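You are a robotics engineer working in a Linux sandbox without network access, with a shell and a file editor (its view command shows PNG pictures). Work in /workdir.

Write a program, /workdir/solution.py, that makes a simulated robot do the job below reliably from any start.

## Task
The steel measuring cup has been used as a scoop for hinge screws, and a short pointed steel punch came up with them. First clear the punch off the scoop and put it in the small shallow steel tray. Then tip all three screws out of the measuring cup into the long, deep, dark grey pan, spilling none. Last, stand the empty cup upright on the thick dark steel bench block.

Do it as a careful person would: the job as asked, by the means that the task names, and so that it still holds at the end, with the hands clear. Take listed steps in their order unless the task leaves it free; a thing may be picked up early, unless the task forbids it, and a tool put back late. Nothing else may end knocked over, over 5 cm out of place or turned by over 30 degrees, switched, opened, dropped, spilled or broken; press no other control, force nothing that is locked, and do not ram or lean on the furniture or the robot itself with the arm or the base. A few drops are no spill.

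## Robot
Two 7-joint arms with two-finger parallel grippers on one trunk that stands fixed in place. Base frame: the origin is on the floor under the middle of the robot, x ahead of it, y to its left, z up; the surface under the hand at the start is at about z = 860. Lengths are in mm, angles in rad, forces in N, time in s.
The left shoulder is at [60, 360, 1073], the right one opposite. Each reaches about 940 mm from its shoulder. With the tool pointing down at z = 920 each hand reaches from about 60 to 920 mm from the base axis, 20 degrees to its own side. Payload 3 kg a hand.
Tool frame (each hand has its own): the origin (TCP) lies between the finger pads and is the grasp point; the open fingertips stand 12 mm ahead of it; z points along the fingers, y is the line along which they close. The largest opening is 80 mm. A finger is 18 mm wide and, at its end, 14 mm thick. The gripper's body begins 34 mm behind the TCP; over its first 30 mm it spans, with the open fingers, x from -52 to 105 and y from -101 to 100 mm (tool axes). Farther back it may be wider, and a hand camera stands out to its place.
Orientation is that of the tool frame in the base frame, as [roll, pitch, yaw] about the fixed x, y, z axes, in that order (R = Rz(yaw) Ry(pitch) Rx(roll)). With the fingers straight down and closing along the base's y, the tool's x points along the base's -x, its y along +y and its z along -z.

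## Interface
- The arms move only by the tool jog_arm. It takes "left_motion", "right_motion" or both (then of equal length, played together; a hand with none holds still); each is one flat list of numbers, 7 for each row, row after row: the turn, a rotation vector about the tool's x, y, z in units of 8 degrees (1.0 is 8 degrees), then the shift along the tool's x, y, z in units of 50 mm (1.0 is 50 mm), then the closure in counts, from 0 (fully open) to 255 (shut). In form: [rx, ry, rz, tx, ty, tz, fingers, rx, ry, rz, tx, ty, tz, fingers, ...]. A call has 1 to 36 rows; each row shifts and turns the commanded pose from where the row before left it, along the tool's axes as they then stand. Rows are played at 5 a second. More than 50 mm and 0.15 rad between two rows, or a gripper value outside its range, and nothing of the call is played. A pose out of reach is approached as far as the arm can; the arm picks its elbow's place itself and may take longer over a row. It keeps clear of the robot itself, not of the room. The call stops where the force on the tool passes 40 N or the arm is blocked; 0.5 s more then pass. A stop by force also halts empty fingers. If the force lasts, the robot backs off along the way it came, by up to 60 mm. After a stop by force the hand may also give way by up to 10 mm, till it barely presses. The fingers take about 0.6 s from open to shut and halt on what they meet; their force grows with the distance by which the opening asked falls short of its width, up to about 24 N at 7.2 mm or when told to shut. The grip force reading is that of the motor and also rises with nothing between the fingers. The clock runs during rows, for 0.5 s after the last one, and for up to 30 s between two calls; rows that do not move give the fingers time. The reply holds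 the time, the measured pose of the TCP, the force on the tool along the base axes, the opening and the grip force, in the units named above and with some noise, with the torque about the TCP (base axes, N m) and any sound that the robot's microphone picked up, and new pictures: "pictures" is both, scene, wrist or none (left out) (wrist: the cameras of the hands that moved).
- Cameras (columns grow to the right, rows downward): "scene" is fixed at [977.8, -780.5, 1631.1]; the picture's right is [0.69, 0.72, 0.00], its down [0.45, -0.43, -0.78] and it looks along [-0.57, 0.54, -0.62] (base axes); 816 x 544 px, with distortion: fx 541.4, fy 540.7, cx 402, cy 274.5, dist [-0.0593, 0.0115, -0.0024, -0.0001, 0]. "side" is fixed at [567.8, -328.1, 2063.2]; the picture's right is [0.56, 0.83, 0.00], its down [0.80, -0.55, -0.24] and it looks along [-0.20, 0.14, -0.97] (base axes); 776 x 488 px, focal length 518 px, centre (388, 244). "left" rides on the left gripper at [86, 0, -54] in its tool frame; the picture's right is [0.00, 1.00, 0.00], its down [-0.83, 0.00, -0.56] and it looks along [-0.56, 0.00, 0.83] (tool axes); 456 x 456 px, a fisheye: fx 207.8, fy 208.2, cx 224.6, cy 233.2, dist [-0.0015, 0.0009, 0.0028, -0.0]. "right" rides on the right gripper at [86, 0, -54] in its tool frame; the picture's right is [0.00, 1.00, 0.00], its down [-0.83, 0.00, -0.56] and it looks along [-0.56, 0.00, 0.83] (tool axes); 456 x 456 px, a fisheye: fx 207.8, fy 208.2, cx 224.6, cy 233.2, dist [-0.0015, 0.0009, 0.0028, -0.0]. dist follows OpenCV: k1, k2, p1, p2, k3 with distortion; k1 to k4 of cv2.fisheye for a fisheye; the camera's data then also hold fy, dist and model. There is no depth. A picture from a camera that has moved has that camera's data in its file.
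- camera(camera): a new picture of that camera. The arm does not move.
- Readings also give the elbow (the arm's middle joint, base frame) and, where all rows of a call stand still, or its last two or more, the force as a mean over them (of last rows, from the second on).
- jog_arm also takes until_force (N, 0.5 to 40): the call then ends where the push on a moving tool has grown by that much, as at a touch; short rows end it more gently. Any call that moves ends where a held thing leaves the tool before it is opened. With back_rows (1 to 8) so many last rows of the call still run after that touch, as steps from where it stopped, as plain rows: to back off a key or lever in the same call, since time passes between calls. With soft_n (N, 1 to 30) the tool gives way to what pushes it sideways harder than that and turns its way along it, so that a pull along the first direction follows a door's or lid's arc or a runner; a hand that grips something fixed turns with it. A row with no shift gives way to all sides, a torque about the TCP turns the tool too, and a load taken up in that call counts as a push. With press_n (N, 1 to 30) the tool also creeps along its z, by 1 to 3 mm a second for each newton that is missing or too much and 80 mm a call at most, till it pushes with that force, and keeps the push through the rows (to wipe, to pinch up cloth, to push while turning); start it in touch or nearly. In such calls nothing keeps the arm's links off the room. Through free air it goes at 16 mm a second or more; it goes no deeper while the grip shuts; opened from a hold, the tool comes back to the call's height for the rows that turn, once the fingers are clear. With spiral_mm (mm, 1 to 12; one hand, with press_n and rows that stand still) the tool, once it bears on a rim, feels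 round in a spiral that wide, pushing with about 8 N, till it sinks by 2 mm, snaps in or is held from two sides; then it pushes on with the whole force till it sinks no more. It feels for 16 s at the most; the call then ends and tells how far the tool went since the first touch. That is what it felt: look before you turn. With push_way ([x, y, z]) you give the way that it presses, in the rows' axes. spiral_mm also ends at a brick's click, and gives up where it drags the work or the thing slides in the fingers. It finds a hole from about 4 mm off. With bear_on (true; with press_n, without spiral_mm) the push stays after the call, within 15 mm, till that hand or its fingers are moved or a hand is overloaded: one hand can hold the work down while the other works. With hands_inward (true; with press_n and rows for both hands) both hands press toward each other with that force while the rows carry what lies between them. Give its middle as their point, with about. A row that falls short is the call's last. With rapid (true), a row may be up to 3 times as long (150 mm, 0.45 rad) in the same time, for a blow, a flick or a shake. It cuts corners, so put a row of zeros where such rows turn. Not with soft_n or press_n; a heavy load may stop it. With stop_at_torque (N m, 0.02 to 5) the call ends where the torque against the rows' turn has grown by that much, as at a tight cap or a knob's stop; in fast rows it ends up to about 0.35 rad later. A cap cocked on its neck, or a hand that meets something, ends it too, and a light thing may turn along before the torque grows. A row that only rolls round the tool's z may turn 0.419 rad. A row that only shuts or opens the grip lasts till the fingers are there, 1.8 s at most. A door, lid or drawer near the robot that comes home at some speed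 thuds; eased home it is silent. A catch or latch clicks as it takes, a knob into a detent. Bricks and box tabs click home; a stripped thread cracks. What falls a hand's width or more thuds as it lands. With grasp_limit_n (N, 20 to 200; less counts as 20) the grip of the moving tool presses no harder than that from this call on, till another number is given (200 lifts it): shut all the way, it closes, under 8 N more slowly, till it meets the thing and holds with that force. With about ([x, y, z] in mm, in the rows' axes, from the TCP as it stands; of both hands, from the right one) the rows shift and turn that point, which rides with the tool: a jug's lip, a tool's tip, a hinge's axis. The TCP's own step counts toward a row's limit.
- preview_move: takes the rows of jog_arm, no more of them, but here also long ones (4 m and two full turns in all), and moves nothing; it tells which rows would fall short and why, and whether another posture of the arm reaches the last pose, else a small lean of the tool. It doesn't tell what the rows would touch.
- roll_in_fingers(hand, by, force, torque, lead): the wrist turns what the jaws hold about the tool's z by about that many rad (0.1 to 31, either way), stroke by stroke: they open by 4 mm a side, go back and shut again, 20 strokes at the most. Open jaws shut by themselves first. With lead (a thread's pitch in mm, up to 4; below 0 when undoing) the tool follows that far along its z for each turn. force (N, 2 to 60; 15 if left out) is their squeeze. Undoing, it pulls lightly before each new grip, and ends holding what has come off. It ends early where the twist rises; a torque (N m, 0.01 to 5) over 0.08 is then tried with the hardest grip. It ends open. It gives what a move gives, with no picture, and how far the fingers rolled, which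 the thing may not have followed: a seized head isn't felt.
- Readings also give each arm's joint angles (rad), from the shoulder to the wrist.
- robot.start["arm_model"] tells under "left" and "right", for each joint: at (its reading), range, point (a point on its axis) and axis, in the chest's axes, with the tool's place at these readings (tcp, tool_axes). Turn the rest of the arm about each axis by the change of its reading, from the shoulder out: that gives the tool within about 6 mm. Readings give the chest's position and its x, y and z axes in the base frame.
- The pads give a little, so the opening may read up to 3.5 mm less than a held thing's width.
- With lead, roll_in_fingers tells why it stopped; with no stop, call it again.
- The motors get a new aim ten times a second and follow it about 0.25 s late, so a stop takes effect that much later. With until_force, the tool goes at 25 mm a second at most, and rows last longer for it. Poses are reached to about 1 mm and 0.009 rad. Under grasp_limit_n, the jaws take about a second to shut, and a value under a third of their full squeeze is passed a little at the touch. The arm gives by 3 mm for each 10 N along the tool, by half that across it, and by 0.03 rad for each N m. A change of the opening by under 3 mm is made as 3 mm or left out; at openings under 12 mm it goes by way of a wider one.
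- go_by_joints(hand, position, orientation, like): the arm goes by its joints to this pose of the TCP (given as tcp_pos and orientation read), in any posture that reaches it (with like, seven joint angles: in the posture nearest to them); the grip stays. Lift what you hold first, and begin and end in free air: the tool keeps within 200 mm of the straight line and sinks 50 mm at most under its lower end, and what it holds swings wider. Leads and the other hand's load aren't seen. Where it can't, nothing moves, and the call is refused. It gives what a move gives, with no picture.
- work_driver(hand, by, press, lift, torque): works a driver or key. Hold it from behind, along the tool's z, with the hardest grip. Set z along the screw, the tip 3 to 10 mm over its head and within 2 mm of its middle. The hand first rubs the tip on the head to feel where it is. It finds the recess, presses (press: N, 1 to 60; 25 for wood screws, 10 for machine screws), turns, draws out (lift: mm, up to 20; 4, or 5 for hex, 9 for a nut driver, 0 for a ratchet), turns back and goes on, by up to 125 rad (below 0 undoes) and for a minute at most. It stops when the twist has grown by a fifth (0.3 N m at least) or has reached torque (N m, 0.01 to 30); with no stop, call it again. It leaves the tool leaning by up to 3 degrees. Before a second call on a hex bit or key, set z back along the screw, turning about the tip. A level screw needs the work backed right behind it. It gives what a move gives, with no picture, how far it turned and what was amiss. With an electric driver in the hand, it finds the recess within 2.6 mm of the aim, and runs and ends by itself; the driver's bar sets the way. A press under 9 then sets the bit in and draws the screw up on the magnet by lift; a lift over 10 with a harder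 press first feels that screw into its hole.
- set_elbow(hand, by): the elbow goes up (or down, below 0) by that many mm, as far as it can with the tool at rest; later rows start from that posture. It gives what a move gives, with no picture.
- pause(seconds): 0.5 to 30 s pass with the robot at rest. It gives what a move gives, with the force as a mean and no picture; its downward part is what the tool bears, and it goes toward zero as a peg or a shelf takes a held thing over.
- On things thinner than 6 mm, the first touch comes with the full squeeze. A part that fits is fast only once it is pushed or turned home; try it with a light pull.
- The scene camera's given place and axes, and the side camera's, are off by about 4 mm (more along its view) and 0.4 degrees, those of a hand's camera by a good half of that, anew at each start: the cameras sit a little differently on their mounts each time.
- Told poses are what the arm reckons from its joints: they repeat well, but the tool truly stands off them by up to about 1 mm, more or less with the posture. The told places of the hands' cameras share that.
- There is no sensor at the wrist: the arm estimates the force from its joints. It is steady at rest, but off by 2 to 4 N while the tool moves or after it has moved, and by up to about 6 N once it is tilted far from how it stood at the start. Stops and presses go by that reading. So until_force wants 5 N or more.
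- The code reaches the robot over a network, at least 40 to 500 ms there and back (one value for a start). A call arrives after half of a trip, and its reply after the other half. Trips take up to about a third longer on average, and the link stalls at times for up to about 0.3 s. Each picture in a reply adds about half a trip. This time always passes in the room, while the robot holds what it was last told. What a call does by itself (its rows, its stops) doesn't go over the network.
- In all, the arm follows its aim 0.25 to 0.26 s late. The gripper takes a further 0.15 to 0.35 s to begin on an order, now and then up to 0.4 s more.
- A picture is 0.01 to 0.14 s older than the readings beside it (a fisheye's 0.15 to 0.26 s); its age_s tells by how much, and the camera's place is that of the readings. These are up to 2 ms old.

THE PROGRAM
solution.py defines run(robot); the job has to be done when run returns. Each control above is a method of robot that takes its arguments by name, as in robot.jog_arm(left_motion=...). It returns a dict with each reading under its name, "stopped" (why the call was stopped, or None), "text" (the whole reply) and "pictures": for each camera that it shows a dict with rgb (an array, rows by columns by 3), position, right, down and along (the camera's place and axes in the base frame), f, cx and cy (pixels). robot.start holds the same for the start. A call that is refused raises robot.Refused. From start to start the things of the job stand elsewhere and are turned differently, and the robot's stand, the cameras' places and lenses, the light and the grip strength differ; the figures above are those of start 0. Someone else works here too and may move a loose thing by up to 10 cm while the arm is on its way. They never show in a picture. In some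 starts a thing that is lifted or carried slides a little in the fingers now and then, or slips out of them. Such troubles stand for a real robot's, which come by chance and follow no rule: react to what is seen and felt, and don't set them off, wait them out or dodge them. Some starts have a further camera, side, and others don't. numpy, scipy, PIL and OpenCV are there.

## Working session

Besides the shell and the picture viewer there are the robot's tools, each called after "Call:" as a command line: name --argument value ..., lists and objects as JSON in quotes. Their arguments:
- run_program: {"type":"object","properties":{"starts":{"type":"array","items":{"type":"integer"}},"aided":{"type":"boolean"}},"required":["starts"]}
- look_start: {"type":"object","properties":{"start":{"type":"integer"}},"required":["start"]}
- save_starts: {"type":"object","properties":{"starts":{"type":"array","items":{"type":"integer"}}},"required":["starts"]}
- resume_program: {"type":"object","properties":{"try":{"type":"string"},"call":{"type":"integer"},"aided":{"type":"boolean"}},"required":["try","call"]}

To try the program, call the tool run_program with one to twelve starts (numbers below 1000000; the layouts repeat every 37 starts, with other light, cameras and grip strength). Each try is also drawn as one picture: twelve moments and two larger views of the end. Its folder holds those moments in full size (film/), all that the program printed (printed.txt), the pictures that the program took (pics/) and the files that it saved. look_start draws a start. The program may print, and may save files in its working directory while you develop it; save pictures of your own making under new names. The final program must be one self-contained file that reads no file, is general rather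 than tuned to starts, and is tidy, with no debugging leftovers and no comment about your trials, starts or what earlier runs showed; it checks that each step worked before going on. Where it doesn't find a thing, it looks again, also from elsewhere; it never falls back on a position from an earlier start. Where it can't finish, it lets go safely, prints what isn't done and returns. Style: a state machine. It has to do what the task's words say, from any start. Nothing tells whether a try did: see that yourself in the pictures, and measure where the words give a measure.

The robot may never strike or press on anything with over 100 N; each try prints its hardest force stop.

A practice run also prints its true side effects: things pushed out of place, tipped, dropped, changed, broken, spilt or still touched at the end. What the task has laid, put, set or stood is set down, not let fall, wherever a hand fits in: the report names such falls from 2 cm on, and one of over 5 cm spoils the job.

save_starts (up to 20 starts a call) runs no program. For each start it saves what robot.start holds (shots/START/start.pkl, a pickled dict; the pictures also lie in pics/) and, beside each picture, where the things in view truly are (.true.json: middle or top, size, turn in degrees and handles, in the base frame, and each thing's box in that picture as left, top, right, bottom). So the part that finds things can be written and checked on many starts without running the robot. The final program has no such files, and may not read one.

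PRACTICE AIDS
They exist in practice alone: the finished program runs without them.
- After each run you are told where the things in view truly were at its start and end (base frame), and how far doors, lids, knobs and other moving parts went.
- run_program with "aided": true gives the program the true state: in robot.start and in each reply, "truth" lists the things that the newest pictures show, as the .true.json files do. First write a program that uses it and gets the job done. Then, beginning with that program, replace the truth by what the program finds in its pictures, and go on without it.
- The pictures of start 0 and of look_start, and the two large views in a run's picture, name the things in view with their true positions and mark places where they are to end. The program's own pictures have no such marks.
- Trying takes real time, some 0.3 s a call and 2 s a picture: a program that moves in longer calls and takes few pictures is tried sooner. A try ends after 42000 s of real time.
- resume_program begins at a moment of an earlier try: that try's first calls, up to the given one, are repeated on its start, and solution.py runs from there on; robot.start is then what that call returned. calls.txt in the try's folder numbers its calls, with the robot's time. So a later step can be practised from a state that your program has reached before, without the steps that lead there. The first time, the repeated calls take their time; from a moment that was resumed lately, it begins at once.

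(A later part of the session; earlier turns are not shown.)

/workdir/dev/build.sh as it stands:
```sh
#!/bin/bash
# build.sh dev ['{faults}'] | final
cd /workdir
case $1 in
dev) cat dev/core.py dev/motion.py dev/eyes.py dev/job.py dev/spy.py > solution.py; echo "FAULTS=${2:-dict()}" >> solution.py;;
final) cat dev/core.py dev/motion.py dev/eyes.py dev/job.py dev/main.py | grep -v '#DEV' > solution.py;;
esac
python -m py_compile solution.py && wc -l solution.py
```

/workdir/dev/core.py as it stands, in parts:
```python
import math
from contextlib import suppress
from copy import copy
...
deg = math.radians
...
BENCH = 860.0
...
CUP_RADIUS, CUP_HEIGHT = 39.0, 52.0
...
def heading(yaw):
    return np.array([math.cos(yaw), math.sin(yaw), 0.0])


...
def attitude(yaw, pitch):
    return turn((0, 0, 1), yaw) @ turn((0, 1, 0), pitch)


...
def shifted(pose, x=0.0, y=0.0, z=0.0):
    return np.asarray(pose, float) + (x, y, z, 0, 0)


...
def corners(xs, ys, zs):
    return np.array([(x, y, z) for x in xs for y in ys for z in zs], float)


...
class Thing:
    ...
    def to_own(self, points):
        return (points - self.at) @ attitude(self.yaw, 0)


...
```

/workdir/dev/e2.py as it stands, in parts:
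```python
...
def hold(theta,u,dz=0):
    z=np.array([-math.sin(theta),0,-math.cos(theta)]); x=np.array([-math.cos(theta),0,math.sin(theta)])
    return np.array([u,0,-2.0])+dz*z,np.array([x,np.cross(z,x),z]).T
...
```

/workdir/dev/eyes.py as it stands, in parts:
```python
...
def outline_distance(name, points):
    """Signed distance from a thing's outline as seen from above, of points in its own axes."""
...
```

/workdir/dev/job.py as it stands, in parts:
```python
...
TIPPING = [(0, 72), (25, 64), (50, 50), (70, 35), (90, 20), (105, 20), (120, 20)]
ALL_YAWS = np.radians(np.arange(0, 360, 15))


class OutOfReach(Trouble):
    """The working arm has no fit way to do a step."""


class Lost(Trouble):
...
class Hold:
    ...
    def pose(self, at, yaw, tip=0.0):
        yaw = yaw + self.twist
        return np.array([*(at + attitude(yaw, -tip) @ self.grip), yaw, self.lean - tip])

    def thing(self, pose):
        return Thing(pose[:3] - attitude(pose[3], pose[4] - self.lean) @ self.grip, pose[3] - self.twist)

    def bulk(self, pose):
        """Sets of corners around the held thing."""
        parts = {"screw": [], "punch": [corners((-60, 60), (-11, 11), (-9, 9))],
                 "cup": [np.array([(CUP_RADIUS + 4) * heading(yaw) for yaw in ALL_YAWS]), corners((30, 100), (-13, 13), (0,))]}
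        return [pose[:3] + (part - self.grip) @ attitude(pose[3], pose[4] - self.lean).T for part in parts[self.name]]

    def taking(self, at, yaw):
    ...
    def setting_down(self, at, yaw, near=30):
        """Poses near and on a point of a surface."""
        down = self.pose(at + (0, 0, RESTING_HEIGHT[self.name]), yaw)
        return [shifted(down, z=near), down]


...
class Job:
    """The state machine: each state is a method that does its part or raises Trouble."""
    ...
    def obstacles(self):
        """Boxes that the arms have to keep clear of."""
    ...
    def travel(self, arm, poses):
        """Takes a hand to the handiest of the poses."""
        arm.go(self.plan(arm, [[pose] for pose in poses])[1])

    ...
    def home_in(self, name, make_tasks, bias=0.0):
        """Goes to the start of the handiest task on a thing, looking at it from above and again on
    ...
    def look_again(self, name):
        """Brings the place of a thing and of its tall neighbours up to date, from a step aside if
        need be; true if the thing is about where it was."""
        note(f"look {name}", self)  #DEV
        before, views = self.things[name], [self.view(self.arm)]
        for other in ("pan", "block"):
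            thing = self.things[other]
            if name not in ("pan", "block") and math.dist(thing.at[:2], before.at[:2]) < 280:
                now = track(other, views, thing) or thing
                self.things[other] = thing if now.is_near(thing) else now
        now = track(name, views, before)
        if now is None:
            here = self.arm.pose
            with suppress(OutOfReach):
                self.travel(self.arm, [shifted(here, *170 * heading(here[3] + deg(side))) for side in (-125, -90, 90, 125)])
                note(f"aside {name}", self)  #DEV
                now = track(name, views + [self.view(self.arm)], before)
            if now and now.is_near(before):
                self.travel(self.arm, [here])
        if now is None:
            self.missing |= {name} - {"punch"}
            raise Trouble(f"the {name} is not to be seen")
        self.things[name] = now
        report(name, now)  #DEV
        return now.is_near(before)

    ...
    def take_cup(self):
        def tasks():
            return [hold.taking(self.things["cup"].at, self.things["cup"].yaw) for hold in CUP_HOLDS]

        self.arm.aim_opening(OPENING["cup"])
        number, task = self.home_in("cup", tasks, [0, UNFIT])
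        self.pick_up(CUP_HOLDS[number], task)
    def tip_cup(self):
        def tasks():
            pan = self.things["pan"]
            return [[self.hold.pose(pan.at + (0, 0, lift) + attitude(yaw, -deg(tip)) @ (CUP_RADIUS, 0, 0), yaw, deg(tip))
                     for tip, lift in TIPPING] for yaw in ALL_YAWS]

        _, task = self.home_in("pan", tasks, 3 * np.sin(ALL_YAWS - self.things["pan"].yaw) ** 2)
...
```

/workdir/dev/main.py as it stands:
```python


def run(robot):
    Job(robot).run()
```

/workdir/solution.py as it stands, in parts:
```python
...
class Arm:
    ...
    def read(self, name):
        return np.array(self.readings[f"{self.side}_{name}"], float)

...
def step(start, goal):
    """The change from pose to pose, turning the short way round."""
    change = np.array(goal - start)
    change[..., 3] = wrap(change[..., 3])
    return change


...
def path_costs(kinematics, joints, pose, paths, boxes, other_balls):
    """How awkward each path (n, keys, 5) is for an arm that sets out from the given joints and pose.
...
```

View /workdir/runs/019_start28/film.png

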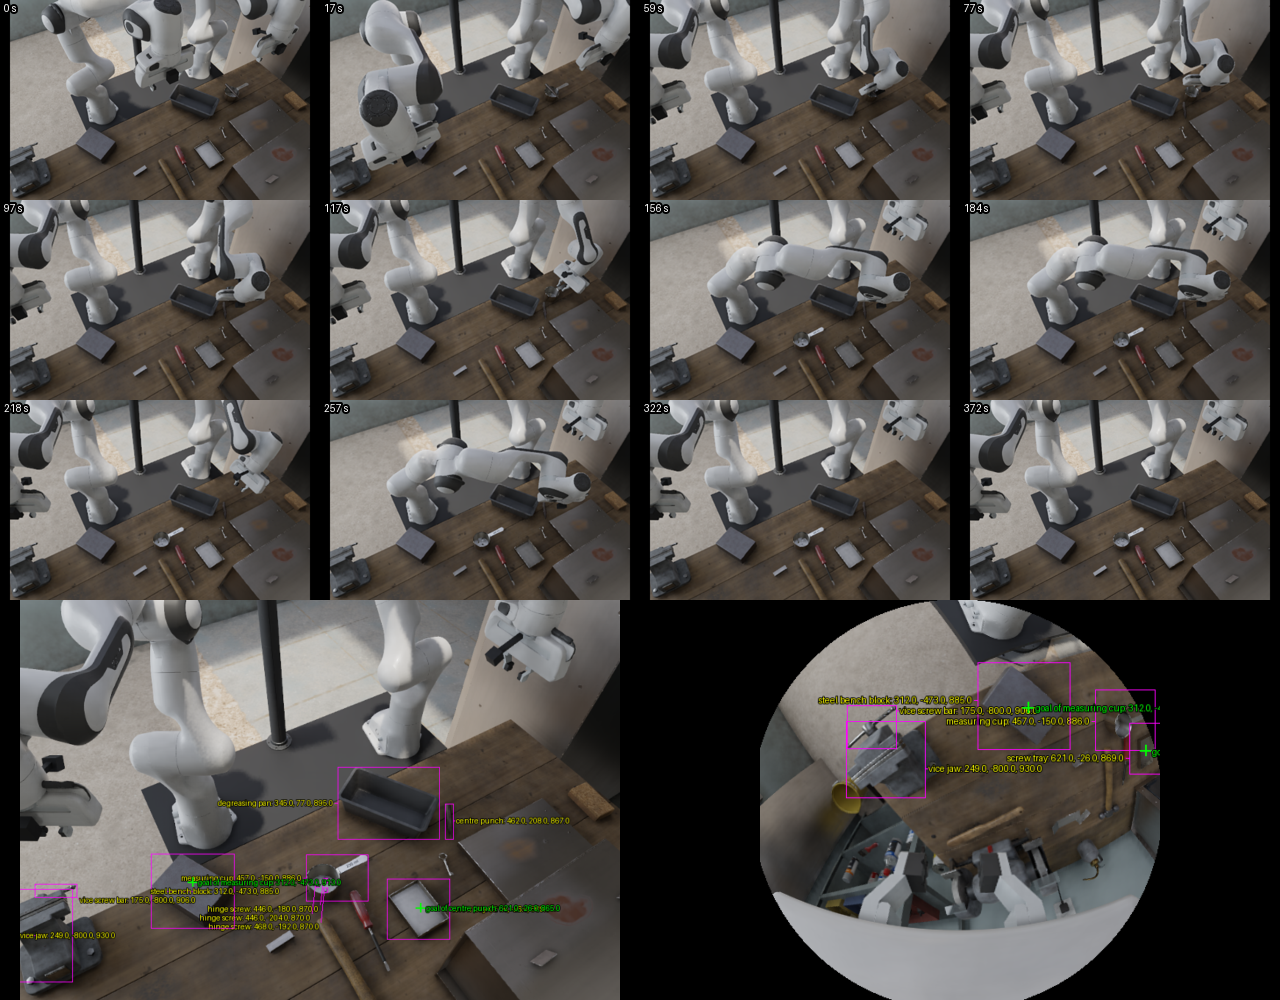

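```bash
cd /workdir && dev/build.sh final && awk 'length>120 {print FILENAME": "FNR": "length": "$0}' solution.py; python -m pyflakes solution.py 2>&1 | head; python - <<'E'
import ast,re
src=open('/workdir/solution.py').read()
t=ast.parse(src)
names=set()
for n in ast.walk(t):
    if isinstance(n,(ast.FunctionDef,ast.ClassDef)): names.add(n.name)
    if isinstance(n,ast.Name) and isinstance(n.ctx,ast.Store): names.add(n.id)
    if isinstance(n,ast.Attribute) and isinstance(n.ctx,ast.Store): names.add(n.attr)
    if isinstance(n,ast.alias): names.add(n.asname or n.name)
for n in sorted(names):
    if len(re.findall(r'\b'+re.escape(n)+r'\b',src,flags=re.I))<2: print('once',n)
E
grep -n "SPY\|note(\|report(\|fault(\|DEV" solution.py
```

```text
1097 solution.py
solution.py: 523: 122:     rough = cv2.GaussianBlur(abs(brightness - ndimage.median_filter(brightness, 17)) * floor * (density > 0), (0, 0), 2.5)
solution.py: 630: 127:                  "cup": [np.array([(CUP_RADIUS + 4) * heading(yaw) for yaw in ALL_YAWS]), corners((30, 100), (-13, 13), (0,))]}
solution.py: 750: 128:         return bool(wanted) and wanted.at[2] < BENCH + 20 and outline_distance("cup", self.things["cup"].to_own(wanted.at)) < 90
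solution.py: 773: 126:         costs, overhang = path_costs(arm.kinematics, arm.read("joint angles"), arm.pose, paths, self.obstacles(), other_balls)
solution.py: 843: 124:                 self.travel(self.arm, [shifted(here, *170 * heading(here[3] + deg(side))) for side in (-125, -90, 90, 125)])
solution.py: 1007: 121:             return [[self.hold.pose(pan.at + (0, 0, lift) + attitude(yaw, -deg(tip)) @ (CUP_RADIUS, 0, 0), yaw, deg(tip))
solution.py: 1029: 123:         _, task = self.home_in("block", lambda: [self.hold.setting_down(self.things["block"].at, yaw) for yaw in ALL_YAWS])
python3.13: No module named pyflakes
```

```bash
cd /workdir && cp dev/job.py dev/job_v3.py && python - <<'E'
def sub(path, a, b):
    s=open(path).read()
    assert s.count(a)==1,(path,a,s.count(a))
    open(path,'w').write(s.replace(a,b))

sub('dev/core.py','import math\n','''"""Clears the punch off the measuring cup into the tray, tips the screws into the pan and stands
the cup on the bench block.

Things are found by fitting their outlines to the pictures of the hands' cameras. Each move is chosen
among many candidates with a model of the arms. The state machine is the class Job.
"""
import math
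''')
sub('dev/eyes.py','''    rough = cv2.GaussianBlur(abs(brightness - ndimage.median_filter(brightness, 17)) * floor * (density > 0), (0, 0), 2.5)
''','''    marks = abs(brightness - ndimage.median_filter(brightness, 17)) * floor * (density > 0)
    rough = cv2.GaussianBlur(marks, (0, 0), 2.5)
''')
sub('dev/job.py','''        parts = {"screw": [], "punch": [corners((-60, 60), (-11, 11), (-9, 9))],
                 "cup": [np.array([(CUP_RADIUS + 4) * heading(yaw) for yaw in ALL_YAWS]), corners((30, 100), (-13, 13), (0,))]}
        return [pose[:3] + (part - self.grip) @ attitude(pose[3], pose[4] - self.lean).T for part in parts[self.name]]
''','''        return [pose[:3] + (part - self.grip) @ attitude(pose[3], pose[4] - self.lean).T for part in BULK[self.name]]
''')
sub('dev/job.py','''ALL_YAWS = np.radians(np.arange(0, 360, 15))
''','''ALL_YAWS = np.radians(np.arange(0, 360, 15))
# What a held thing hides from the camera, as sets of corners in its own axes.
BULK = {"punch": [corners((-60, 60), (-11, 11), (-9, 9))], "screw": [],
        "cup": [np.array([(CUP_RADIUS + 4) * heading(yaw) for yaw in ALL_YAWS]), corners((30, 100), (-13, 13), (0,))]}
''')
sub('dev/job.py','''        return bool(wanted) and wanted.at[2] < BENCH + 20 and outline_distance("cup", self.things["cup"].to_own(wanted.at)) < 90
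''','''        if not wanted or wanted.at[2] > BENCH + 20:
            return False
        return outline_distance("cup", self.things["cup"].to_own(wanted.at)) < 90
''')
sub('dev/job.py','''        costs, overhang = path_costs(arm.kinematics, arm.read("joint angles"), arm.pose, paths, self.obstacles(), other_balls)
''','''        costs, overhang = path_costs(arm.kinematics, arm.read("joint angles"), arm.pose, paths,
                                     self.obstacles(), other_balls)
''')
sub('dev/job.py','''            with suppress(OutOfReach):
                self.travel(self.arm, [shifted(here, *170 * heading(here[3] + deg(side))) for side in (-125, -90, 90, 125)])
''','''            aside = [shifted(here, *170 * heading(here[3] + deg(side))) for side in (-125, -90, 90, 125)]
            with suppress(OutOfReach):
                self.travel(self.arm, aside)
''')
sub('dev/job.py','''            pan = self.things["pan"]
            return [[self.hold.pose(pan.at + (0, 0, lift) + attitude(yaw, -deg(tip)) @ (CUP_RADIUS, 0, 0), yaw, deg(tip))
                     for tip, lift in TIPPING] for yaw in ALL_YAWS]
''','''            return [[self.hold.tipped(self.things["pan"].at + (0, 0, lift), yaw, deg(tip)) for tip, lift in TIPPING]
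                    for yaw in ALL_YAWS]
''')
sub('dev/job.py','''    def thing(self, pose):
''','''    def tipped(self, lip, yaw, tip):
        """The pose that has the cup tipped by an angle, with its lip at a point."""
        return self.pose(lip + attitude(yaw, -tip) @ (CUP_RADIUS, 0, 0), yaw, tip)

    def thing(self, pose):
''')
sub('dev/job.py','''        _, task = self.home_in("block", lambda: [self.hold.setting_down(self.things["block"].at, yaw) for yaw in ALL_YAWS])
''','''        def tasks():
            return [self.hold.setting_down(self.things["block"].at, yaw) for yaw in ALL_YAWS]

        _, task = self.home_in("block", tasks)
''')
sub('dev/job.py','''    """The working arm has no fit way to do a step."""
''','''    """The working arm has no fit way to do a step."""
    weight = 2
''')
E
dev/build.sh final && awk 'length>120' solution.py
```

```text
1116 solution.py
```

Call:
run_program --starts '[1000,1001,1002,1003,1004,1005,1006,1007,1008,1009,1010,1011]'

```text
start 1000: the program ran to its end; ended at 149 s after 94 calls; force stops 0; side effects: none; picture: runs/020_start1000/film.png
truly, at the start (base frame, mm): centre punch middle [452.0, 249.0, 918.0], turned -91.0 degrees; screw tray middle [649.0, -41.0, 869.0], turned -134.0 degrees; measuring cup middle [450.0, 292.0, 886.0], turned 90.0 degrees; degreasing pan middle [408.0, -32.0, 895.0], turned -53.0 degrees; hinge screw middle [440.0, 262.0, 870.0], turned -90.0 degrees; hinge screw middle [462.0, 250.0, 870.0], turned -90.0 degrees; steel bench block middle [414.0, -360.0, 885.0], turned 27.0 degrees; right fixing tab middle [922.0, -60.0, 1125.0], turned to 50.0 degrees (shut 0.0, open 60.0); locker box door panel middle [685.0, 276.0, 870.0], turned -92.0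 degrees; locker box door stop middle [833.0, 208.0, 985.0], turned to 40.0 degrees (shut -45.0, open 60.0); spare locker key middle [610.0, 65.0, 862.0], turned -20.0 degrees; locker box hinge middle [834.0, -55.0, 985.0], turned to 0.0 degrees (shut 0.0, open 95.0); screwdriver middle [657.0, -206.0, 872.0], turned -10.0 degrees; left fixing tab middle [922.0, 170.0, 1125.0], turned to 50.0 degrees (shut 0.0, open 60.0)
truly, at the end (base frame, mm): centre punch middle [642.0, -40.0, 869.0], turned 102.0 degrees; screw tray middle [649.0, -41.0, 869.0], turned -134.0 degrees; measuring cup middle [381.0, -335.0, 936.0], turned 135.0 degrees; degreasing pan middle [408.0, -32.0, 895.0], turned -53.0 degrees; hinge screw middle [425.0, -23.0, 868.0], turned 149.0 degrees; hinge screw middle [380.0, 11.0, 868.0], turned -156.0 degrees; hinge screw middle [347.0, 37.0, 868.0], turned 42.0 degrees; steel bench block middle [414.0, -360.0, 885.0], turned 27.0 degrees; vice jaw middle [299.0, -850.0, 930.0], slid to 0.0 (shut 0.0, open 80.0); vice screw bar middle [225.0, -850.0, 906.0], turned to 0.0 degrees (shut 0.0, open 200.0)
truly, parts that move: right fixing tab turns from 0 (shut) to 60 (open) degrees: 50 at the start, 50 to 50 on the way, 50 at the end; locker box door stop turns from -45 (shut) to 60 (open) degrees: 40 at the start, 40 to 40 on the way, 40 at the end; locker box hinge turns from 0 (shut) to 95 (open) degrees: 0 at the start, 0 to 0 on the way, 0 at the end; left fixing tab turns from 0 (shut) to 60 (open) degrees: 50 at the start, 50 to 50 on the way, 50 at the end; vice jaw slides from 0 (shut) to 80 (open) mm: 0 at the start, 0 to 0 on the way, 0 at the end; vice screw bar turns from 0 (shut) to 200 (open) degrees: 0 at the start, 0 to 0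 on the way, 0 at the end; middle bench drawer slides from 0 (shut) to 320 (open) mm: 0 at the start, 0 to 0 on the way, 0 at the end
The job is done.

start 1001: the program ran to its end; ended at 153 s after 93 calls; force stops 0; side effects: none; picture: runs/020_start1001/film.png
truly, at the start (base frame, mm): centre punch middle [552.0, 399.0, 918.0], turned -91.0 degrees; screw tray middle [751.0, 51.0, 869.0], turned -16.0 degrees; measuring cup middle [550.0, 442.0, 886.0], turned 90.0 degrees; degreasing pan middle [543.0, 143.0, 895.0], turned -110.0 degrees; steel bench block middle [528.0, -390.0, 885.0], turned 64.0 degrees; screwdriver middle [757.0, -56.0, 872.0], turned -10.0 degrees; steel offcut middle [675.0, -247.0, 866.0], turned -85.0 degrees; locker box hinge middle [934.0, 95.0, 985.0], turned to 0.0 degrees (shut 0.0, open 95.0)
truly, at the end (base frame, mm): centre punch middle [757.0, 54.0, 869.0], turned -73.0 degrees; screw tray middle [751.0, 51.0, 869.0], turned -16.0 degrees; measuring cup middle [482.0, -381.0, 936.0], turned 166.0 degrees; degreasing pan middle [543.0, 143.0, 895.0], turned -110.0 degrees; hinge screw middle [499.0, 137.0, 868.0], turned 23.0 degrees; hinge screw middle [545.0, 182.0, 868.0], turned 143.0 degrees; hinge screw middle [568.0, 243.0, 867.0], turned 75.0 degrees; steel bench block middle [528.0, -390.0, 885.0], turned 64.0 degrees; vice jaw middle [399.0, -700.0, 930.0], slid to 0.0 (shut 0.0, open 80.0); vice screw bar middle [325.0, -700.0, 906.0], turned to 0.0 degrees (shut 0.0, open 200.0)
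truly, parts that move: locker box hinge turns from 0 (shut) to 95 (open) degrees: 0 at the start, 0 to 0 on the way, 0 at the end; vice jaw slides from 0 (shut) to 80 (open) mm: 0 at the start, 0 to 0 on the way, 0 at the end; vice screw bar turns from 0 (shut) to 200 (open) degrees: 0 at the start, 0 to 0 on the way, 0 at the end; locker box door stop turns from -45 (shut) to 60 (open) degrees: 40 at the start, 40 to 40 on the way, 40 at the end; left fixing tab turns from 0 (shut) to 60 (open) degrees: 50 at the start, 50 to 50 on the way, 50 at the end; right fixing tab turns from 0 (shut) to 60 (open) degrees: 50 at the start, 50 to 50 on the way, 50 at the end; bent end of the strip turns from 0 (shut) to 60 (open) degrees: 35 at the start, 35 to 35 on the way, 35 at the end
The job is done.

start 1002: the program ran to its end; ended at 71 s after 46 calls; force stops 0; side effects: none; picture: runs/020_start1002/film.png
truly, at the start (base frame, mm): centre punch middle [652.0, 299.0, 918.0], turned -91.0 degrees; screw tray middle [860.0, -38.0, 869.0], turned 9.0 degrees; measuring cup middle [650.0, 342.0, 886.0], turned 90.0 degrees; degreasing pan middle [596.0, -47.0, 895.0], turned -50.0 degrees; hinge screw middle [640.0, 312.0, 870.0], turned -90.0 degrees; hinge screw middle [640.0, 288.0, 870.0], turned -90.0 degrees; hinge screw middle [662.0, 300.0, 870.0], turned -90.0 degrees; steel bench block middle [620.0, -294.0, 885.0], turned -129.0 degrees
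truly, at the end (base frame, mm): centre punch middle [652.0, 299.0, 918.0], turned -91.0 degrees; screw tray middle [860.0, -38.0, 869.0], turned 9.0 degrees; measuring cup middle [650.0, 342.0, 886.0], turned 90.0 degrees; degreasing pan middle [596.0, -47.0, 895.0], turned -50.0 degrees; hinge screw middle [640.0, 312.0, 870.0], turned -90.0 degrees; hinge screw middle [640.0, 288.0, 870.0], turned -90.0 degrees; hinge screw middle [662.0, 300.0, 870.0], turned -90.0 degrees; steel bench block middle [620.0, -294.0, 885.0], turned -129.0 degrees; locker box door panel middle [886.0, 326.0, 870.0], turned -92.0 degrees; spare locker key middle [810.0, 115.0, 862.0], turned -20.0 degrees; locker box door stop middle [1033.0, 258.0, 985.0], turned to 40.0 degrees (shut -45.0, open 60.0); vice screw bar middle [425.0, -800.0, 906.0], turned to 0.0 degrees (shut 0.0, open 200.0); vice jaw middle [499.0, -800.0, 930.0], slid to 0.0 (shut 0.0, open 80.0); left fixing tab middle [1123.0, 220.0, 1125.0], turned to 50.0 degrees (shut 0.0, open 60.0)
truly, parts that move: vice screw bar turns from 0 (shut) to 200 (open) degrees: 0 at the start, 0 to 0 on the way, 0 at the end; vice jaw slides from 0 (shut) to 80 (open) mm: 0 at the start, 0 to 0 on the way, 0 at the end; left bench drawer slides from 0 (shut) to 320 (open) mm: 0 at the start, 0 to 0 on the way, 0 at the end; locker box door stop turns from -45 (shut) to 60 (open) degrees: 40 at the start, 40 to 40 on the way, 40 at the end; middle bench drawer slides from 0 (shut) to 320 (open) mm: 0 at the start, 0 to 0 on the way, 0 at the end; left fixing tab turns from 0 (shut) to 60 (open) degrees: 50 at the start, 50 to 50 on the way, 50 at the end
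TAKE_PUNCH: the left arm has no way there
TAKE_PUNCH: the right arm has no way there
TAKE_PUNCH: the left arm has no way there
TAKE_PUNCH: the right arm has no way there
TAKE_PUNCH: the left arm has no way there
TAKE_PUNCH: the right arm has no way there
TAKE_PUNCH: the left arm has no way there
TAKE_PUNCH: the right arm has no way there
TAKE_PUNCH: the left arm has no way there
TAKE_PUNCH: the right arm has no way there
TAKE_PUNCH: the left arm has no way there
Not done: put the punch in the tray; tip all the screws into the pan; stand the cup on the block; see that the screws lie in the pan

start 1003: the program ran to its end; ended at 150 s after 95 calls; force stops 0; side effects: none; picture: runs/020_start1003/film.png
truly, at the start (base frame, mm): centre punch middle [401.0, 249.0, 918.0], turned -91.0 degrees; screw tray middle [682.0, -38.0, 869.0], turned 166.0 degrees; measuring cup middle [400.0, 292.0, 886.0], turned 90.0 degrees; degreasing pan middle [333.0, -18.0, 895.0], turned 49.0 degrees; hinge screw middle [390.0, 262.0, 870.0], turned -90.0 degrees; steel bench block middle [347.0, -388.0, 885.0], turned 129.0 degrees; locker box door stop middle [783.0, 208.0, 985.0], turned to 40.0 degrees (shut -45.0, open 60.0); left fixing tab middle [872.0, 170.0, 1125.0], turned to 50.0 degrees (shut 0.0, open 60.0); locker box door panel middle [635.0, 276.0, 870.0], turned -92.0 degrees; spare locker key middle [560.0, 65.0, 862.0], turned -20.0 degrees; right fixing tab middle [872.0, -60.0, 1125.0], turned to 50.0 degrees (shut 0.0, open 60.0); screwdriver middle [607.0, -206.0, 872.0], turned -10.0 degrees; sanding block middle [620.0, 550.0, 875.0], turned -5.0 degrees; locker box hinge middle [784.0, -55.0, 985.0], turned to 0.0 degrees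 (shut 0.0, open 95.0); steel offcut middle [525.0, -397.0, 866.0], turned -85.0 degrees
truly, at the end (base frame, mm): centre punch middle [686.0, -35.0, 869.0], turned -70.0 degrees; screw tray middle [682.0, -38.0, 869.0], turned 166.0 degrees; measuring cup middle [325.0, -352.0, 936.0], turned 121.0 degrees; degreasing pan middle [333.0, -18.0, 895.0], turned 49.0 degrees; hinge screw middle [377.0, 43.0, 868.0], turned 24.0 degrees; hinge screw middle [425.0, 33.0, 868.0], turned -108.0 degrees; hinge screw middle [341.0, 9.0, 868.0], turned -8.0 degrees; steel bench block middle [347.0, -388.0, 885.0], turned 129.0 degrees; vice jaw middle [250.0, -850.0, 930.0], slid to 0.0 (shut 0.0, open 80.0); vice screw bar middle [175.0, -850.0, 906.0], turned to 0.0 degrees (shut 0.0, open 200.0)
truly, parts that move: locker box door stop turns from -45 (shut) to 60 (open) degrees: 40 at the start, 40 to 40 on the way, 40 at the end; left fixing tab turns from 0 (shut) to 60 (open) degrees: 50 at the start, 50 to 50 on the way, 50 at the end; right fixing tab turns from 0 (shut) to 60 (open) degrees: 50 at the start, 50 to 50 on the way, 50 at the end; locker box hinge turns from 0 (shut) to 95 (open) degrees: 0 at the start, 0 to 0 on the way, 0 at the end; bent end of the strip turns from 0 (shut) to 60 (open) degrees: 35 at the start, 35 to 35 on the way, 35 at the end; bench grinder wheels turns from 0 (shut) to 180 (open) degrees: 0 at the start, 0 to 0 on the way, 0 at the end; vice jaw slides from 0 (shut) to 80 (open) mm: 0 at the start, 0 to 0 on the way, 0 at the end; vice screw bar turns from 0 (shut) to 200 (open) degrees: 0 at the start, 0 to 0 on the way, 0 at the end
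The job is done.

start 1004: the program ran to its end; ended at 159 s after 93 calls; force stops 0; side effects: none; picture: runs/020_start1004/film.png
truly, at the start (base frame, mm): centre punch middle [452.0, 299.0, 918.0], turned -91.0 degrees; screw tray middle [596.0, 27.0, 869.0], turned -14.0 degrees; measuring cup middle [450.0, 342.0, 886.0], turned 90.0 degrees; degreasing pan middle [364.0, 35.0, 895.0], turned -100.0 degrees; hinge screw middle [440.0, 312.0, 870.0], turned -90.0 degrees; steel bench block middle [451.0, -307.0, 885.0], turned -136.0 degrees; locker box door stop middle [833.0, 258.0, 985.0], turned to 40.0 degrees (shut -45.0, open 60.0); locker box door panel middle [686.0, 326.0, 870.0], turned -92.0 degrees; left fixing tab middle [923.0, 220.0, 1125.0], turned to 50.0 degrees (shut 0.0, open 60.0); spare locker key middle [610.0, 115.0, 862.0], turned -20.0 degrees; screwdriver middle [657.0, -156.0, 872.0], turned -10.0 degrees; right fixing tab middle [922.0, -10.0, 1125.0], turned to 50.0 degrees (shut 0.0, open 60.0)
truly, at the end (base frame, mm): centre punch middle [601.0, 24.0, 869.0], turned -70.0 degrees; screw tray middle [596.0, 27.0, 869.0], turned -14.0 degrees; measuring cup middle [412.0, -285.0, 936.0], turned 150.0 degrees; degreasing pan middle [364.0, 35.0, 895.0], turned -100.0 degrees; hinge screw middle [386.0, 25.0, 868.0], turned -102.0 degrees; hinge screw middle [388.0, 135.0, 867.0], turned -7.0 degrees; hinge screw middle [414.0, 105.0, 868.0], turned 116.0 degrees; steel bench block middle [451.0, -307.0, 885.0], turned -136.0 degrees; vice jaw middle [299.0, -800.0, 930.0], slid to 0.0 (shut 0.0, open 80.0); vice screw bar middle [225.0, -800.0, 906.0], turned to 0.0 degrees (shut 0.0, open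 200.0)
truly, parts that move: locker box door stop turns from -45 (shut) to 60 (open) degrees: 40 at the start, 40 to 40 on the way, 40 at the end; left fixing tab turns from 0 (shut) to 60 (open) degrees: 50 at the start, 50 to 50 on the way, 50 at the end; right fixing tab turns from 0 (shut) to 60 (open) degrees: 50 at the start, 50 to 50 on the way, 50 at the end; bench grinder wheels turns from 0 (shut) to 180 (open) degrees: 0 at the start, 0 to 0 on the way, 0 at the end; vice jaw slides from 0 (shut) to 80 (open) mm: 0 at the start, 0 to 0 on the way, 0 at the end; vice screw bar turns from 0 (shut) to 200 (open) degrees: 0 at the start, 0 to 0 on the way, 0 at the end; locker box hinge turns from 0 (shut) to 95 (open) degrees: 0 at the start, 0 to 0 on the way, 0 at the end
The job is done.

start 1005: the program ran to its end; ended at 194 s after 96 calls; force stops 0; side effects: none; picture: runs/020_start1005/film.png
truly, at the start (base frame, mm): centre punch middle [402.0, 199.0, 918.0], turned -91.0 degrees; screw tray middle [407.0, -109.0, 869.0], turned -167.0 degrees; measuring cup middle [400.0, 242.0, 886.0], turned 90.0 degrees; degreasing pan middle [364.0, 55.0, 895.0], turned -170.0 degrees; hinge screw middle [390.0, 212.0, 870.0], turned -90.0 degrees; steel bench block middle [402.0, -567.0, 885.0], turned 175.0 degrees; right fixing tab middle [872.0, -110.0, 1125.0], turned to 50.0 degrees (shut 0.0, open 60.0); locker box hinge middle [784.0, -105.0, 985.0], turned to 0.0 degrees (shut 0.0, open 95.0); locker box door stop middle [783.0, 158.0, 985.0], turned to 40.0 degrees (shut -45.0, open 60.0); left fixing tab middle [872.0, 120.0, 1125.0], turned to 50.0 degrees (shut 0.0, open 60.0); screwdriver middle [607.0, -256.0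, 872.0], turned -10.0 degrees; locker box door panel middle [635.0, 226.0, 870.0], turned -92.0 degrees; ball-peen hammer middle [674.0, -346.0, 873.0], turned -2.0 degrees; steel offcut middle [525.0, -447.0, 866.0], turned -85.0 degrees; spare locker key middle [560.0, 15.0, 862.0], turned -20.0 degrees
truly, at the end (base frame, mm): centre punch middle [411.0, -108.0, 869.0], turned -44.0 degrees; screw tray middle [407.0, -109.0, 869.0], turned -167.0 degrees; measuring cup middle [389.0, -521.0, 936.0], turned 105.0 degrees; degreasing pan middle [364.0, 55.0, 895.0], turned -170.0 degrees; hinge screw middle [436.0, 90.0, 868.0], turned -125.0 degrees; hinge screw middle [435.0, 46.0, 868.0], turned -13.0 degrees; hinge screw middle [398.0, 76.0, 868.0], turned -96.0 degrees; steel bench block middle [402.0, -567.0, 885.0], turned 175.0 degrees; vice jaw middle [249.0, -900.0, 930.0], slid to 0.0 (shut 0.0, open 80.0); vice screw bar middle [175.0, -900.0, 906.0], turned to 0.0 degrees (shut 0.0, open 200.0)
truly, parts that move: right fixing tab turns from 0 (shut) to 60 (open) degrees: 50 at the start, 50 to 50 on the way, 50 at the end; locker box hinge turns from 0 (shut) to 95 (open) degrees: 0 at the start, 0 to 0 on the way, 0 at the end; locker box door stop turns from -45 (shut) to 60 (open) degrees: 40 at the start, 40 to 40 on the way, 40 at the end; left fixing tab turns from 0 (shut) to 60 (open) degrees: 50 at the start, 50 to 50 on the way, 50 at the end; bent end of the strip turns from 0 (shut) to 60 (open) degrees: 35 at the start, 35 to 35 on the way, 35 at the end; vice jaw slides from 0 (shut) to 80 (open) mm: 0 at the start, 0 to 0 on the way, 0 at the end; vice screw bar turns from 0 (shut) to 200 (open) degrees: 0 at the start, 0 to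 0 on the way, 0 at the end; locker box door lock barrel turns from 0 (shut) to 360 (open) degrees: -0 at the start, -0 to -0 on the way, -0 at the end
The job is done.

start 1006: the program ran to its end; ended at 150 s after 95 calls; force stops 0; side effects: none; picture: runs/020_start1006/film.png
truly, at the start (base frame, mm): centre punch middle [452.0, 249.0, 918.0], turned -91.0 degrees; screw tray middle [702.0, -104.0, 869.0], turned -14.0 degrees; measuring cup middle [450.0, 292.0, 886.0], turned 90.0 degrees; degreasing pan middle [429.0, -27.0, 895.0], turned 26.0 degrees; hinge screw middle [440.0, 262.0, 870.0], turned -90.0 degrees; hinge screw middle [440.0, 238.0, 870.0], turned -90.0 degrees; steel bench block middle [354.0, -365.0, 885.0], turned -104.0 degrees; left fixing tab middle [922.0, 170.0, 1125.0], turned to 50.0 degrees (shut 0.0, open 60.0); locker box door stop middle [833.0, 208.0, 985.0], turned to 40.0 degrees (shut -45.0, open 60.0); locker box door panel middle [685.0, 276.0, 870.0], turned -92.0 degrees
truly, at the end (base frame, mm): centre punch middle [706.0, -102.0, 869.0], turned -69.0 degrees; screw tray middle [702.0, -104.0, 869.0], turned -14.0 degrees; measuring cup middle [322.0, -339.0, 936.0], turned 135.0 degrees; degreasing pan middle [429.0, -27.0, 895.0], turned 26.0 degrees; hinge screw middle [457.0, -36.0, 868.0], turned -18.0 degrees; hinge screw middle [511.0, 20.0, 868.0], turned -109.0 degrees; hinge screw middle [496.0, 30.0, 867.0], turned 56.0 degrees; steel bench block middle [354.0, -365.0, 885.0], turned -104.0 degrees; vice jaw middle [299.0, -850.0, 930.0], slid to 0.0 (shut 0.0, open 80.0); vice screw bar middle [225.0, -850.0, 906.0], turned to 0.0 degrees (shut 0.0, open 200.0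)
truly, parts that move: left fixing tab turns from 0 (shut) to 60 (open) degrees: 50 at the start, 50 to 50 on the way, 50 at the end; locker box door stop turns from -45 (shut) to 60 (open) degrees: 40 at the start, 40 to 40 on the way, 40 at the end; locker box hinge turns from 0 (shut) to 95 (open) degrees: 0 at the start, 0 to 0 on the way, 0 at the end; right fixing tab turns from 0 (shut) to 60 (open) degrees: 50 at the start, 50 to 50 on the way, 50 at the end; vice jaw slides from 0 (shut) to 80 (open) mm: 0 at the start, 0 to 0 on the way, 0 at the end; vice screw bar turns from 0 (shut) to 200 (open) degrees: 0 at the start, 0 to 0 on the way, 0 at the end
The job is done.

start 1007: the program ran to its end; ended at 178 s after 95 calls; force stops 0; side effects: none; picture: runs/020_start1007/film.png
truly, at the start (base frame, mm): centre punch middle [452.0, 299.0, 918.0], turned -91.0 degrees; screw tray middle [657.0, 14.0, 869.0], turned 156.0 degrees; measuring cup middle [450.0, 342.0, 886.0], turned 90.0 degrees; degreasing pan middle [377.0, 40.0, 895.0], turned -95.0 degrees; hinge screw middle [440.0, 312.0, 870.0], turned -90.0 degrees; steel bench block middle [469.0, -228.0, 885.0], turned -95.0 degrees; right fixing tab middle [922.0, -10.0, 1125.0], turned to 50.0 degrees (shut 0.0, open 60.0); locker box hinge middle [834.0, -5.0, 985.0], turned to 0.0 degrees (shut 0.0, open 95.0); screwdriver middle [657.0, -156.0, 872.0], turned -10.0 degrees; ball-peen hammer middle [724.0, -246.0, 873.0], turned -2.0 degrees; steel offcut middle [575.0, -347.0, 866.0], turned -85.0 degrees; spare locker key middle [610.0, 115.0, 862.0], turned -20.0 degrees
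truly, at the end (base frame, mm): centre punch middle [663.0, 14.0, 869.0], turned -80.0 degrees; screw tray middle [657.0, 14.0, 869.0], turned 156.0 degrees; measuring cup middle [430.0, -251.0, 936.0], turned -149.0 degrees; degreasing pan middle [377.0, 40.0, 895.0], turned -95.0 degrees; hinge screw middle [414.0, 51.0, 868.0], turned -177.0 degrees; hinge screw middle [348.0, 123.0, 868.0], turned -107.0 degrees; hinge screw middle [364.0, 66.0, 868.0], turned -127.0 degrees; steel bench block middle [469.0, -228.0, 885.0], turned -95.0 degrees; vice jaw middle [299.0, -800.0, 930.0], slid to 0.0 (shut 0.0, open 80.0); vice screw bar middle [225.0, -800.0, 906.0], turned to 0.0 degrees (shut 0.0, open 200.0)
truly, parts that move: right fixing tab turns from 0 (shut) to 60 (open) degrees: 50 at the start, 50 to 50 on the way, 50 at the end; locker box hinge turns from 0 (shut) to 95 (open) degrees: 0 at the start, 0 to 0 on the way, 0 at the end; locker box door stop turns from -45 (shut) to 60 (open) degrees: 40 at the start, 40 to 40 on the way, 40 at the end; left fixing tab turns from 0 (shut) to 60 (open) degrees: 50 at the start, 50 to 50 on the way, 50 at the end; bench grinder wheels turns from 0 (shut) to 180 (open) degrees: 0 at the start, 0 to 0 on the way, 0 at the end; vice jaw slides from 0 (shut) to 80 (open) mm: 0 at the start, 0 to 0 on the way, 0 at the end; vice screw bar turns from 0 (shut) to 200 (open) degrees: 0 at the start, 0 to 0 on the way, 0 at the end
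The job is done.

start 1008: the program ran to its end; ended at 165 s after 94 calls; force stops 0; side effects: none; picture: runs/020_start1008/film.png
truly, at the start (base frame, mm): centre punch middle [401.0, 249.0, 918.0], turned -91.0 degrees; screw tray middle [673.0, -36.0, 869.0], turned -26.0 degrees; measuring cup middle [400.0, 292.0, 886.0], turned 90.0 degrees; degreasing pan middle [340.0, -39.0, 895.0], turned -157.0 degrees; hinge screw middle [390.0, 262.0, 870.0], turned -90.0 degrees; steel bench block middle [402.0, -232.0, 885.0], turned -6.0 degrees; right fixing tab middle [872.0, -60.0, 1125.0], turned to 50.0 degrees (shut 0.0, open 60.0); screwdriver middle [607.0, -206.0, 872.0], turned -10.0 degrees; locker box door stop middle [783.0, 208.0, 985.0], turned to 40.0 degrees (shut -45.0, open 60.0); locker box hinge middle [784.0, -55.0, 985.0], turned to 0.0 degrees (shut 0.0, open 95.0); left fixing tab middle [872.0, 170.0, 1125.0], turned to 50.0 degrees (shut 0.0, open 60.0); locker box door panel middle [635.0, 276.0, 870.0], turned -92.0 degrees; steel offcut middle [525.0, -397.0, 866.0], turned -85.0 degrees; spare locker key middle [560.0, 65.0, 862.0], turned -20.0 degrees
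truly, at the end (base frame, mm): centre punch middle [677.0, -39.0, 869.0], turned -82.0 degrees; screw tray middle [673.0, -36.0, 869.0], turned -26.0 degrees; measuring cup middle [363.0, -224.0, 936.0], turned 165.0 degrees; degreasing pan middle [340.0, -39.0, 895.0], turned -157.0 degrees; hinge screw middle [364.0, 7.0, 868.0], turned -153.0 degrees; hinge screw middle [407.0, -57.0, 867.0], turned -70.0 degrees; hinge screw middle [403.0, -6.0, 868.0], turned -141.0 degrees; steel bench block middle [402.0, -232.0, 885.0], turned -6.0 degrees; vice jaw middle [250.0, -850.0, 930.0], slid to 0.0 (shut 0.0, open 80.0); vice screw bar middle [175.0, -850.0, 906.0], turned to 0.0 degrees (shut 0.0, open 200.0)
truly, parts that move: right fixing tab turns from 0 (shut) to 60 (open) degrees: 50 at the start, 50 to 50 on the way, 50 at the end; locker box door stop turns from -45 (shut) to 60 (open) degrees: 40 at the start, 40 to 40 on the way, 40 at the end; locker box hinge turns from 0 (shut) to 95 (open) degrees: 0 at the start, 0 to 0 on the way, 0 at the end; left fixing tab turns from 0 (shut) to 60 (open) degrees: 50 at the start, 50 to 50 on the way, 50 at the end; bent end of the strip turns from 0 (shut) to 60 (open) degrees: 35 at the start, 35 to 35 on the way, 35 at the end; bench grinder wheels turns from 0 (shut) to 180 (open) degrees: 0 at the start, 0 to 0 on the way, 0 at the end; vice jaw slides from 0 (shut) to 80 (open) mm: 0 at the start, 0 to 0 on the way, 0 at the end; vice screw bar turns from 0 (shut) to 200 (open) degrees: 0 at the start, 0 to 0 on the way, 0 at the end
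The job is done.

start 1009: the program ran to its end; ended at 150 s after 93 calls; force stops 0; side effects: none; picture: runs/020_start1009/film.png
truly, at the start (base frame, mm): centre punch middle [351.0, 299.0, 918.0], turned -91.0 degrees; screw tray middle [567.0, -16.0, 869.0], turned -168.0 degrees; measuring cup middle [350.0, 342.0, 886.0], turned 90.0 degrees; degreasing pan middle [351.0, 107.0, 895.0], turned -82.0 degrees; steel bench block middle [307.0, -303.0, 885.0], turned 63.0 degrees; right fixing tab middle [822.0, -10.0, 1125.0], turned to 50.0 degrees (shut 0.0, open 60.0); left fixing tab middle [822.0, 220.0, 1125.0], turned to 50.0 degrees (shut 0.0, open 60.0); locker box hinge middle [734.0, -5.0, 985.0], turned to 0.0 degrees (shut 0.0, open 95.0); locker box door stop middle [733.0, 258.0, 985.0], turned to 40.0 degrees (shut -45.0, open 60.0); screwdriver middle [557.0, -156.0, 872.0], turned -10.0 degrees; locker box door panel middle [585.0, 326.0, 870.0], turned -92.0 degrees; spare locker key middle [510.0, 115.0, 862.0], turned -20.0 degrees
truly, at the end (base frame, mm): centre punch middle [558.0, -23.0, 869.0], turned 135.0 degrees; screw tray middle [566.0, -16.0, 869.0], turned -169.0 degrees; measuring cup middle [343.0, -295.0, 936.0], turned 15.0 degrees; degreasing pan middle [351.0, 107.0, 895.0], turned -82.0 degrees; hinge screw middle [352.0, 89.0, 868.0], turned -52.0 degrees; hinge screw middle [335.0, 199.0, 868.0], turned 11.0 degrees; hinge screw middle [301.0, 192.0, 868.0], turned -135.0 degrees; steel bench block middle [307.0, -303.0, 885.0], turned 63.0 degrees; vice jaw middle [200.0, -800.0, 930.0], slid to 0.0 (shut 0.0, open 80.0); vice screw bar middle [125.0, -800.0, 906.0], turned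 to 0.0 degrees (shut 0.0, open 200.0); locker box door panel middle [585.0, 326.0, 870.0], turned -92.0 degrees; wire brush middle [535.0, -710.0, 880.0], turned -86.0 degrees
truly, parts that move: right fixing tab turns from 0 (shut) to 60 (open) degrees: 50 at the start, 50 to 50 on the way, 50 at the end; left fixing tab turns from 0 (shut) to 60 (open) degrees: 50 at the start, 50 to 50 on the way, 50 at the end; locker box hinge turns from 0 (shut) to 95 (open) degrees: 0 at the start, 0 to 0 on the way, 0 at the end; locker box door stop turns from -45 (shut) to 60 (open) degrees: 40 at the start, 40 to 40 on the way, 40 at the end; bench grinder wheels turns from 0 (shut) to 180 (open) degrees: 0 at the start, 0 to 0 on the way, 0 at the end; bent end of the strip turns from 0 (shut) to 60 (open) degrees: 35 at the start, 35 to 35 on the way, 35 at the end; vice jaw slides from 0 (shut) to 80 (open) mm: 0 at the start, 0 to 0 on the way, 0 at the end; left bench drawer slides from 0 (shut) to 320 (open) mm: 0 at the start, 0 to 0 on the way, 0 at the end
The job is done.

start 1010: the program ran to its end; ended at 163 s after 95 calls; force stops 0; side effects: none; picture: runs/020_start1010/film.png
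truly, at the start (base frame, mm): centre punch middle [402.0, 249.0, 918.0], turned -91.0 degrees; screw tray middle [549.0, -78.0, 869.0], turned 170.0 degrees; measuring cup middle [400.0, 292.0, 886.0], turned 90.0 degrees; degreasing pan middle [361.0, -63.0, 895.0], turned -113.0 degrees; hinge screw middle [390.0, 262.0, 870.0], turned -90.0 degrees; steel bench block middle [312.0, -419.0, 885.0], turned -168.0 degrees; locker box door stop middle [783.0, 208.0, 985.0], turned to 40.0 degrees (shut -45.0, open 60.0); left fixing tab middle [872.0, 170.0, 1125.0], turned to 50.0 degrees (shut 0.0, open 60.0); locker box door panel middle [635.0, 276.0, 870.0], turned -92.0 degrees; spare locker key middle [560.0, 65.0, 862.0], turned -20.0 degrees; sanding block middle [620.0, 550.0, 875.0], turned -5.0 degrees; screwdriver middle [607.0, -206.0, 872.0], turned -10.0 degrees
truly, at the end (base frame, mm): centre punch middle [555.0, -74.0, 869.0], turned -66.0 degrees; screw tray middle [549.0, -78.0, 869.0], turned 170.0 degrees; measuring cup middle [299.0, -385.0, 936.0], turned 105.0 degrees; degreasing pan middle [361.0, -63.0, 895.0], turned -113.0 degrees; hinge screw middle [369.0, -37.0, 868.0], turned -166.0 degrees; hinge screw middle [363.0, -54.0, 868.0], turned 59.0 degrees; hinge screw middle [385.0, 29.0, 868.0], turned -141.0 degrees; steel bench block middle [312.0, -419.0, 885.0], turned -168.0 degrees; vice jaw middle [249.0, -850.0, 930.0], slid to 0.0 (shut 0.0, open 80.0); vice screw bar middle [175.0, -850.0, 906.0], turned to 0.0 degrees (shut 0.0, open 200.0)
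truly, parts that move: locker box door stop turns from -45 (shut) to 60 (open) degrees: 40 at the start, 40 to 40 on the way, 40 at the end; left fixing tab turns from 0 (shut) to 60 (open) degrees: 50 at the start, 50 to 50 on the way, 50 at the end; right fixing tab turns from 0 (shut) to 60 (open) degrees: 50 at the start, 50 to 50 on the way, 50 at the end; locker box hinge turns from 0 (shut) to 95 (open) degrees: 0 at the start, 0 to 0 on the way, 0 at the end; bent end of the strip turns from 0 (shut) to 60 (open) degrees: 35 at the start, 35 to 35 on the way, 35 at the end; bench grinder wheels turns from 0 (shut) to 180 (open) degrees: 0 at the start, 0 to 0 on the way, 0 at the end; vice jaw slides from 0 (shut) to 80 (open) mm: 0 at the start, 0 to 0 on the way, 0 at the end; vice screw bar turns from 0 (shut) to 200 (open) degrees: 0 at the start, 0 to 0 on the way, 0 at the end
The job is done.

start 1011: the program ran to its end; ended at 163 s after 93 calls; force stops 0; side effects: none; picture: runs/020_start1011/film.png
truly, at the start (base frame, mm): centre punch middle [401.0, 249.0, 918.0], turned -91.0 degrees; screw tray middle [535.0, -96.0, 869.0], turned 98.0 degrees; measuring cup middle [400.0, 292.0, 886.0], turned 90.0 degrees; degreasing pan middle [357.0, -24.0, 895.0], turned 70.0 degrees; hinge screw middle [390.0, 262.0, 870.0], turned -90.0 degrees; steel bench block middle [301.0, -387.0, 885.0], turned -73.0 degrees; left fixing tab middle [872.0, 170.0, 1125.0], turned to 50.0 degrees (shut 0.0, open 60.0); right fixing tab middle [872.0, -60.0, 1125.0], turned to 50.0 degrees (shut 0.0, open 60.0); locker box door stop middle [783.0, 208.0, 985.0], turned to 40.0 degrees (shut -45.0, open 60.0); locker box hinge middle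 [784.0, -55.0, 985.0], turned to 0.0 degrees (shut 0.0, open 95.0); screwdriver middle [607.0, -206.0, 872.0], turned -10.0 degrees; spare locker key middle [560.0, 65.0, 862.0], turned -20.0 degrees; locker box door panel middle [635.0, 276.0, 870.0], turned -92.0 degrees
truly, at the end (base frame, mm): centre punch middle [539.0, -102.0, 869.0], turned -136.0 degrees; screw tray middle [535.0, -96.0, 869.0], turned 98.0 degrees; measuring cup middle [300.0, -344.0, 936.0], turned 91.0 degrees; degreasing pan middle [357.0, -24.0, 895.0], turned 70.0 degrees; hinge screw middle [402.0, 54.0, 870.0], turned 118.0 degrees; hinge screw middle [349.0, 60.0, 868.0], turned -87.0 degrees; hinge screw middle [359.0, 76.0, 868.0], turned -123.0 degrees; steel bench block middle [301.0, -387.0, 885.0], turned -73.0 degrees; vice jaw middle [250.0, -850.0, 930.0], slid to 0.0 (shut 0.0, open 80.0); vice screw bar middle [175.0, -850.0, 906.0], turned to 0.0 degrees (shut 0.0, open 200.0)
truly, parts that move: left fixing tab turns from 0 (shut) to 60 (open) degrees: 50 at the start, 50 to 50 on the way, 50 at the end; right fixing tab turns from 0 (shut) to 60 (open) degrees: 50 at the start, 50 to 50 on the way, 50 at the end; locker box door stop turns from -45 (shut) to 60 (open) degrees: 40 at the start, 40 to 40 on the way, 40 at the end; locker box hinge turns from 0 (shut) to 95 (open) degrees: 0 at the start, 0 to 0 on the way, 0 at the end; bent end of the strip turns from 0 (shut) to 60 (open) degrees: 35 at the start, 35 to 35 on the way, 35 at the end; bench grinder wheels turns from 0 (shut) to 180 (open) degrees: 0 at the start, 0 to 0 on the way, 0 at the end; vice jaw slides from 0 (shut) to 80 (open) mm: 0 at the start, 0 to 0 on the way, 0 at the end; vice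 screw bar turns from 0 (shut) to 200 (open) degrees: 0 at the start, 0 to 0 on the way, 0 at the end
The job is done.
```

```bash
cd /workdir && cp solution.py dev/final_020.py && cat runs/020_start1002/calls.txt | cut -c1-150 | head -50; ls runs/020_start1002/pics; dev/build.sh dev
```

```text
1 0.3 s preview_move
2 3.1 s jog_arm
3 4.2 s jog_arm
4 4.5 s camera
5 5.1 s preview_move
6 8.0 s jog_arm
7 9.0 s jog_arm
8 9.4 s camera
9 10.0 s preview_move
10 11.6 s jog_arm
11 12.7 s jog_arm
12 13.0 s camera
13 13.6 s preview_move
14 16.5 s jog_arm
15 17.6 s jog_arm
16 17.9 s camera
17 18.5 s preview_move
18 21.4 s jog_arm
19 33.4 s preview_move
20 36.3 s jog_arm
21 37.4 s jog_arm
22 37.7 s camera
23 41.1 s jog_arm
24 41.5 s camera
25 44.9 s jog_arm
26 45.4 s preview_move
27 47.0 s jog_arm
28 48.3 s jog_arm
29 48.9 s preview_move
30 50.1 s jog_arm
31 50.6 s preview_move
32 52.6 s jog_arm
33 53.7 s jog_arm
34 54.0 s camera
35 57.7 s jog_arm
36 58.1 s camera
37 61.4 s jog_arm
38 61.9 s preview_move
39 63.6 s jog_arm
40 64.9 s jog_arm
41 65.4 s preview_move
42 66.7 s jog_arm
43 67.9 s jog_arm
44 68.5 s preview_move
45 69.7 s jog_arm
46 71.0 s jog_arm
000_left.json
000_left.png
000_right.json
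000_right.png
000_scene.json
000_scene.png
000_side.json
000_side.png
004_left.json
004_left.png
009_left.json
009_left.png
014_right.json
014_right.png
019_right.json
019_right.png
026_left.json
026_left.png
029_left.json
029_left.png
041_left.json
041_left.png
044_left.json
044_left.png
1224 solution.py
```

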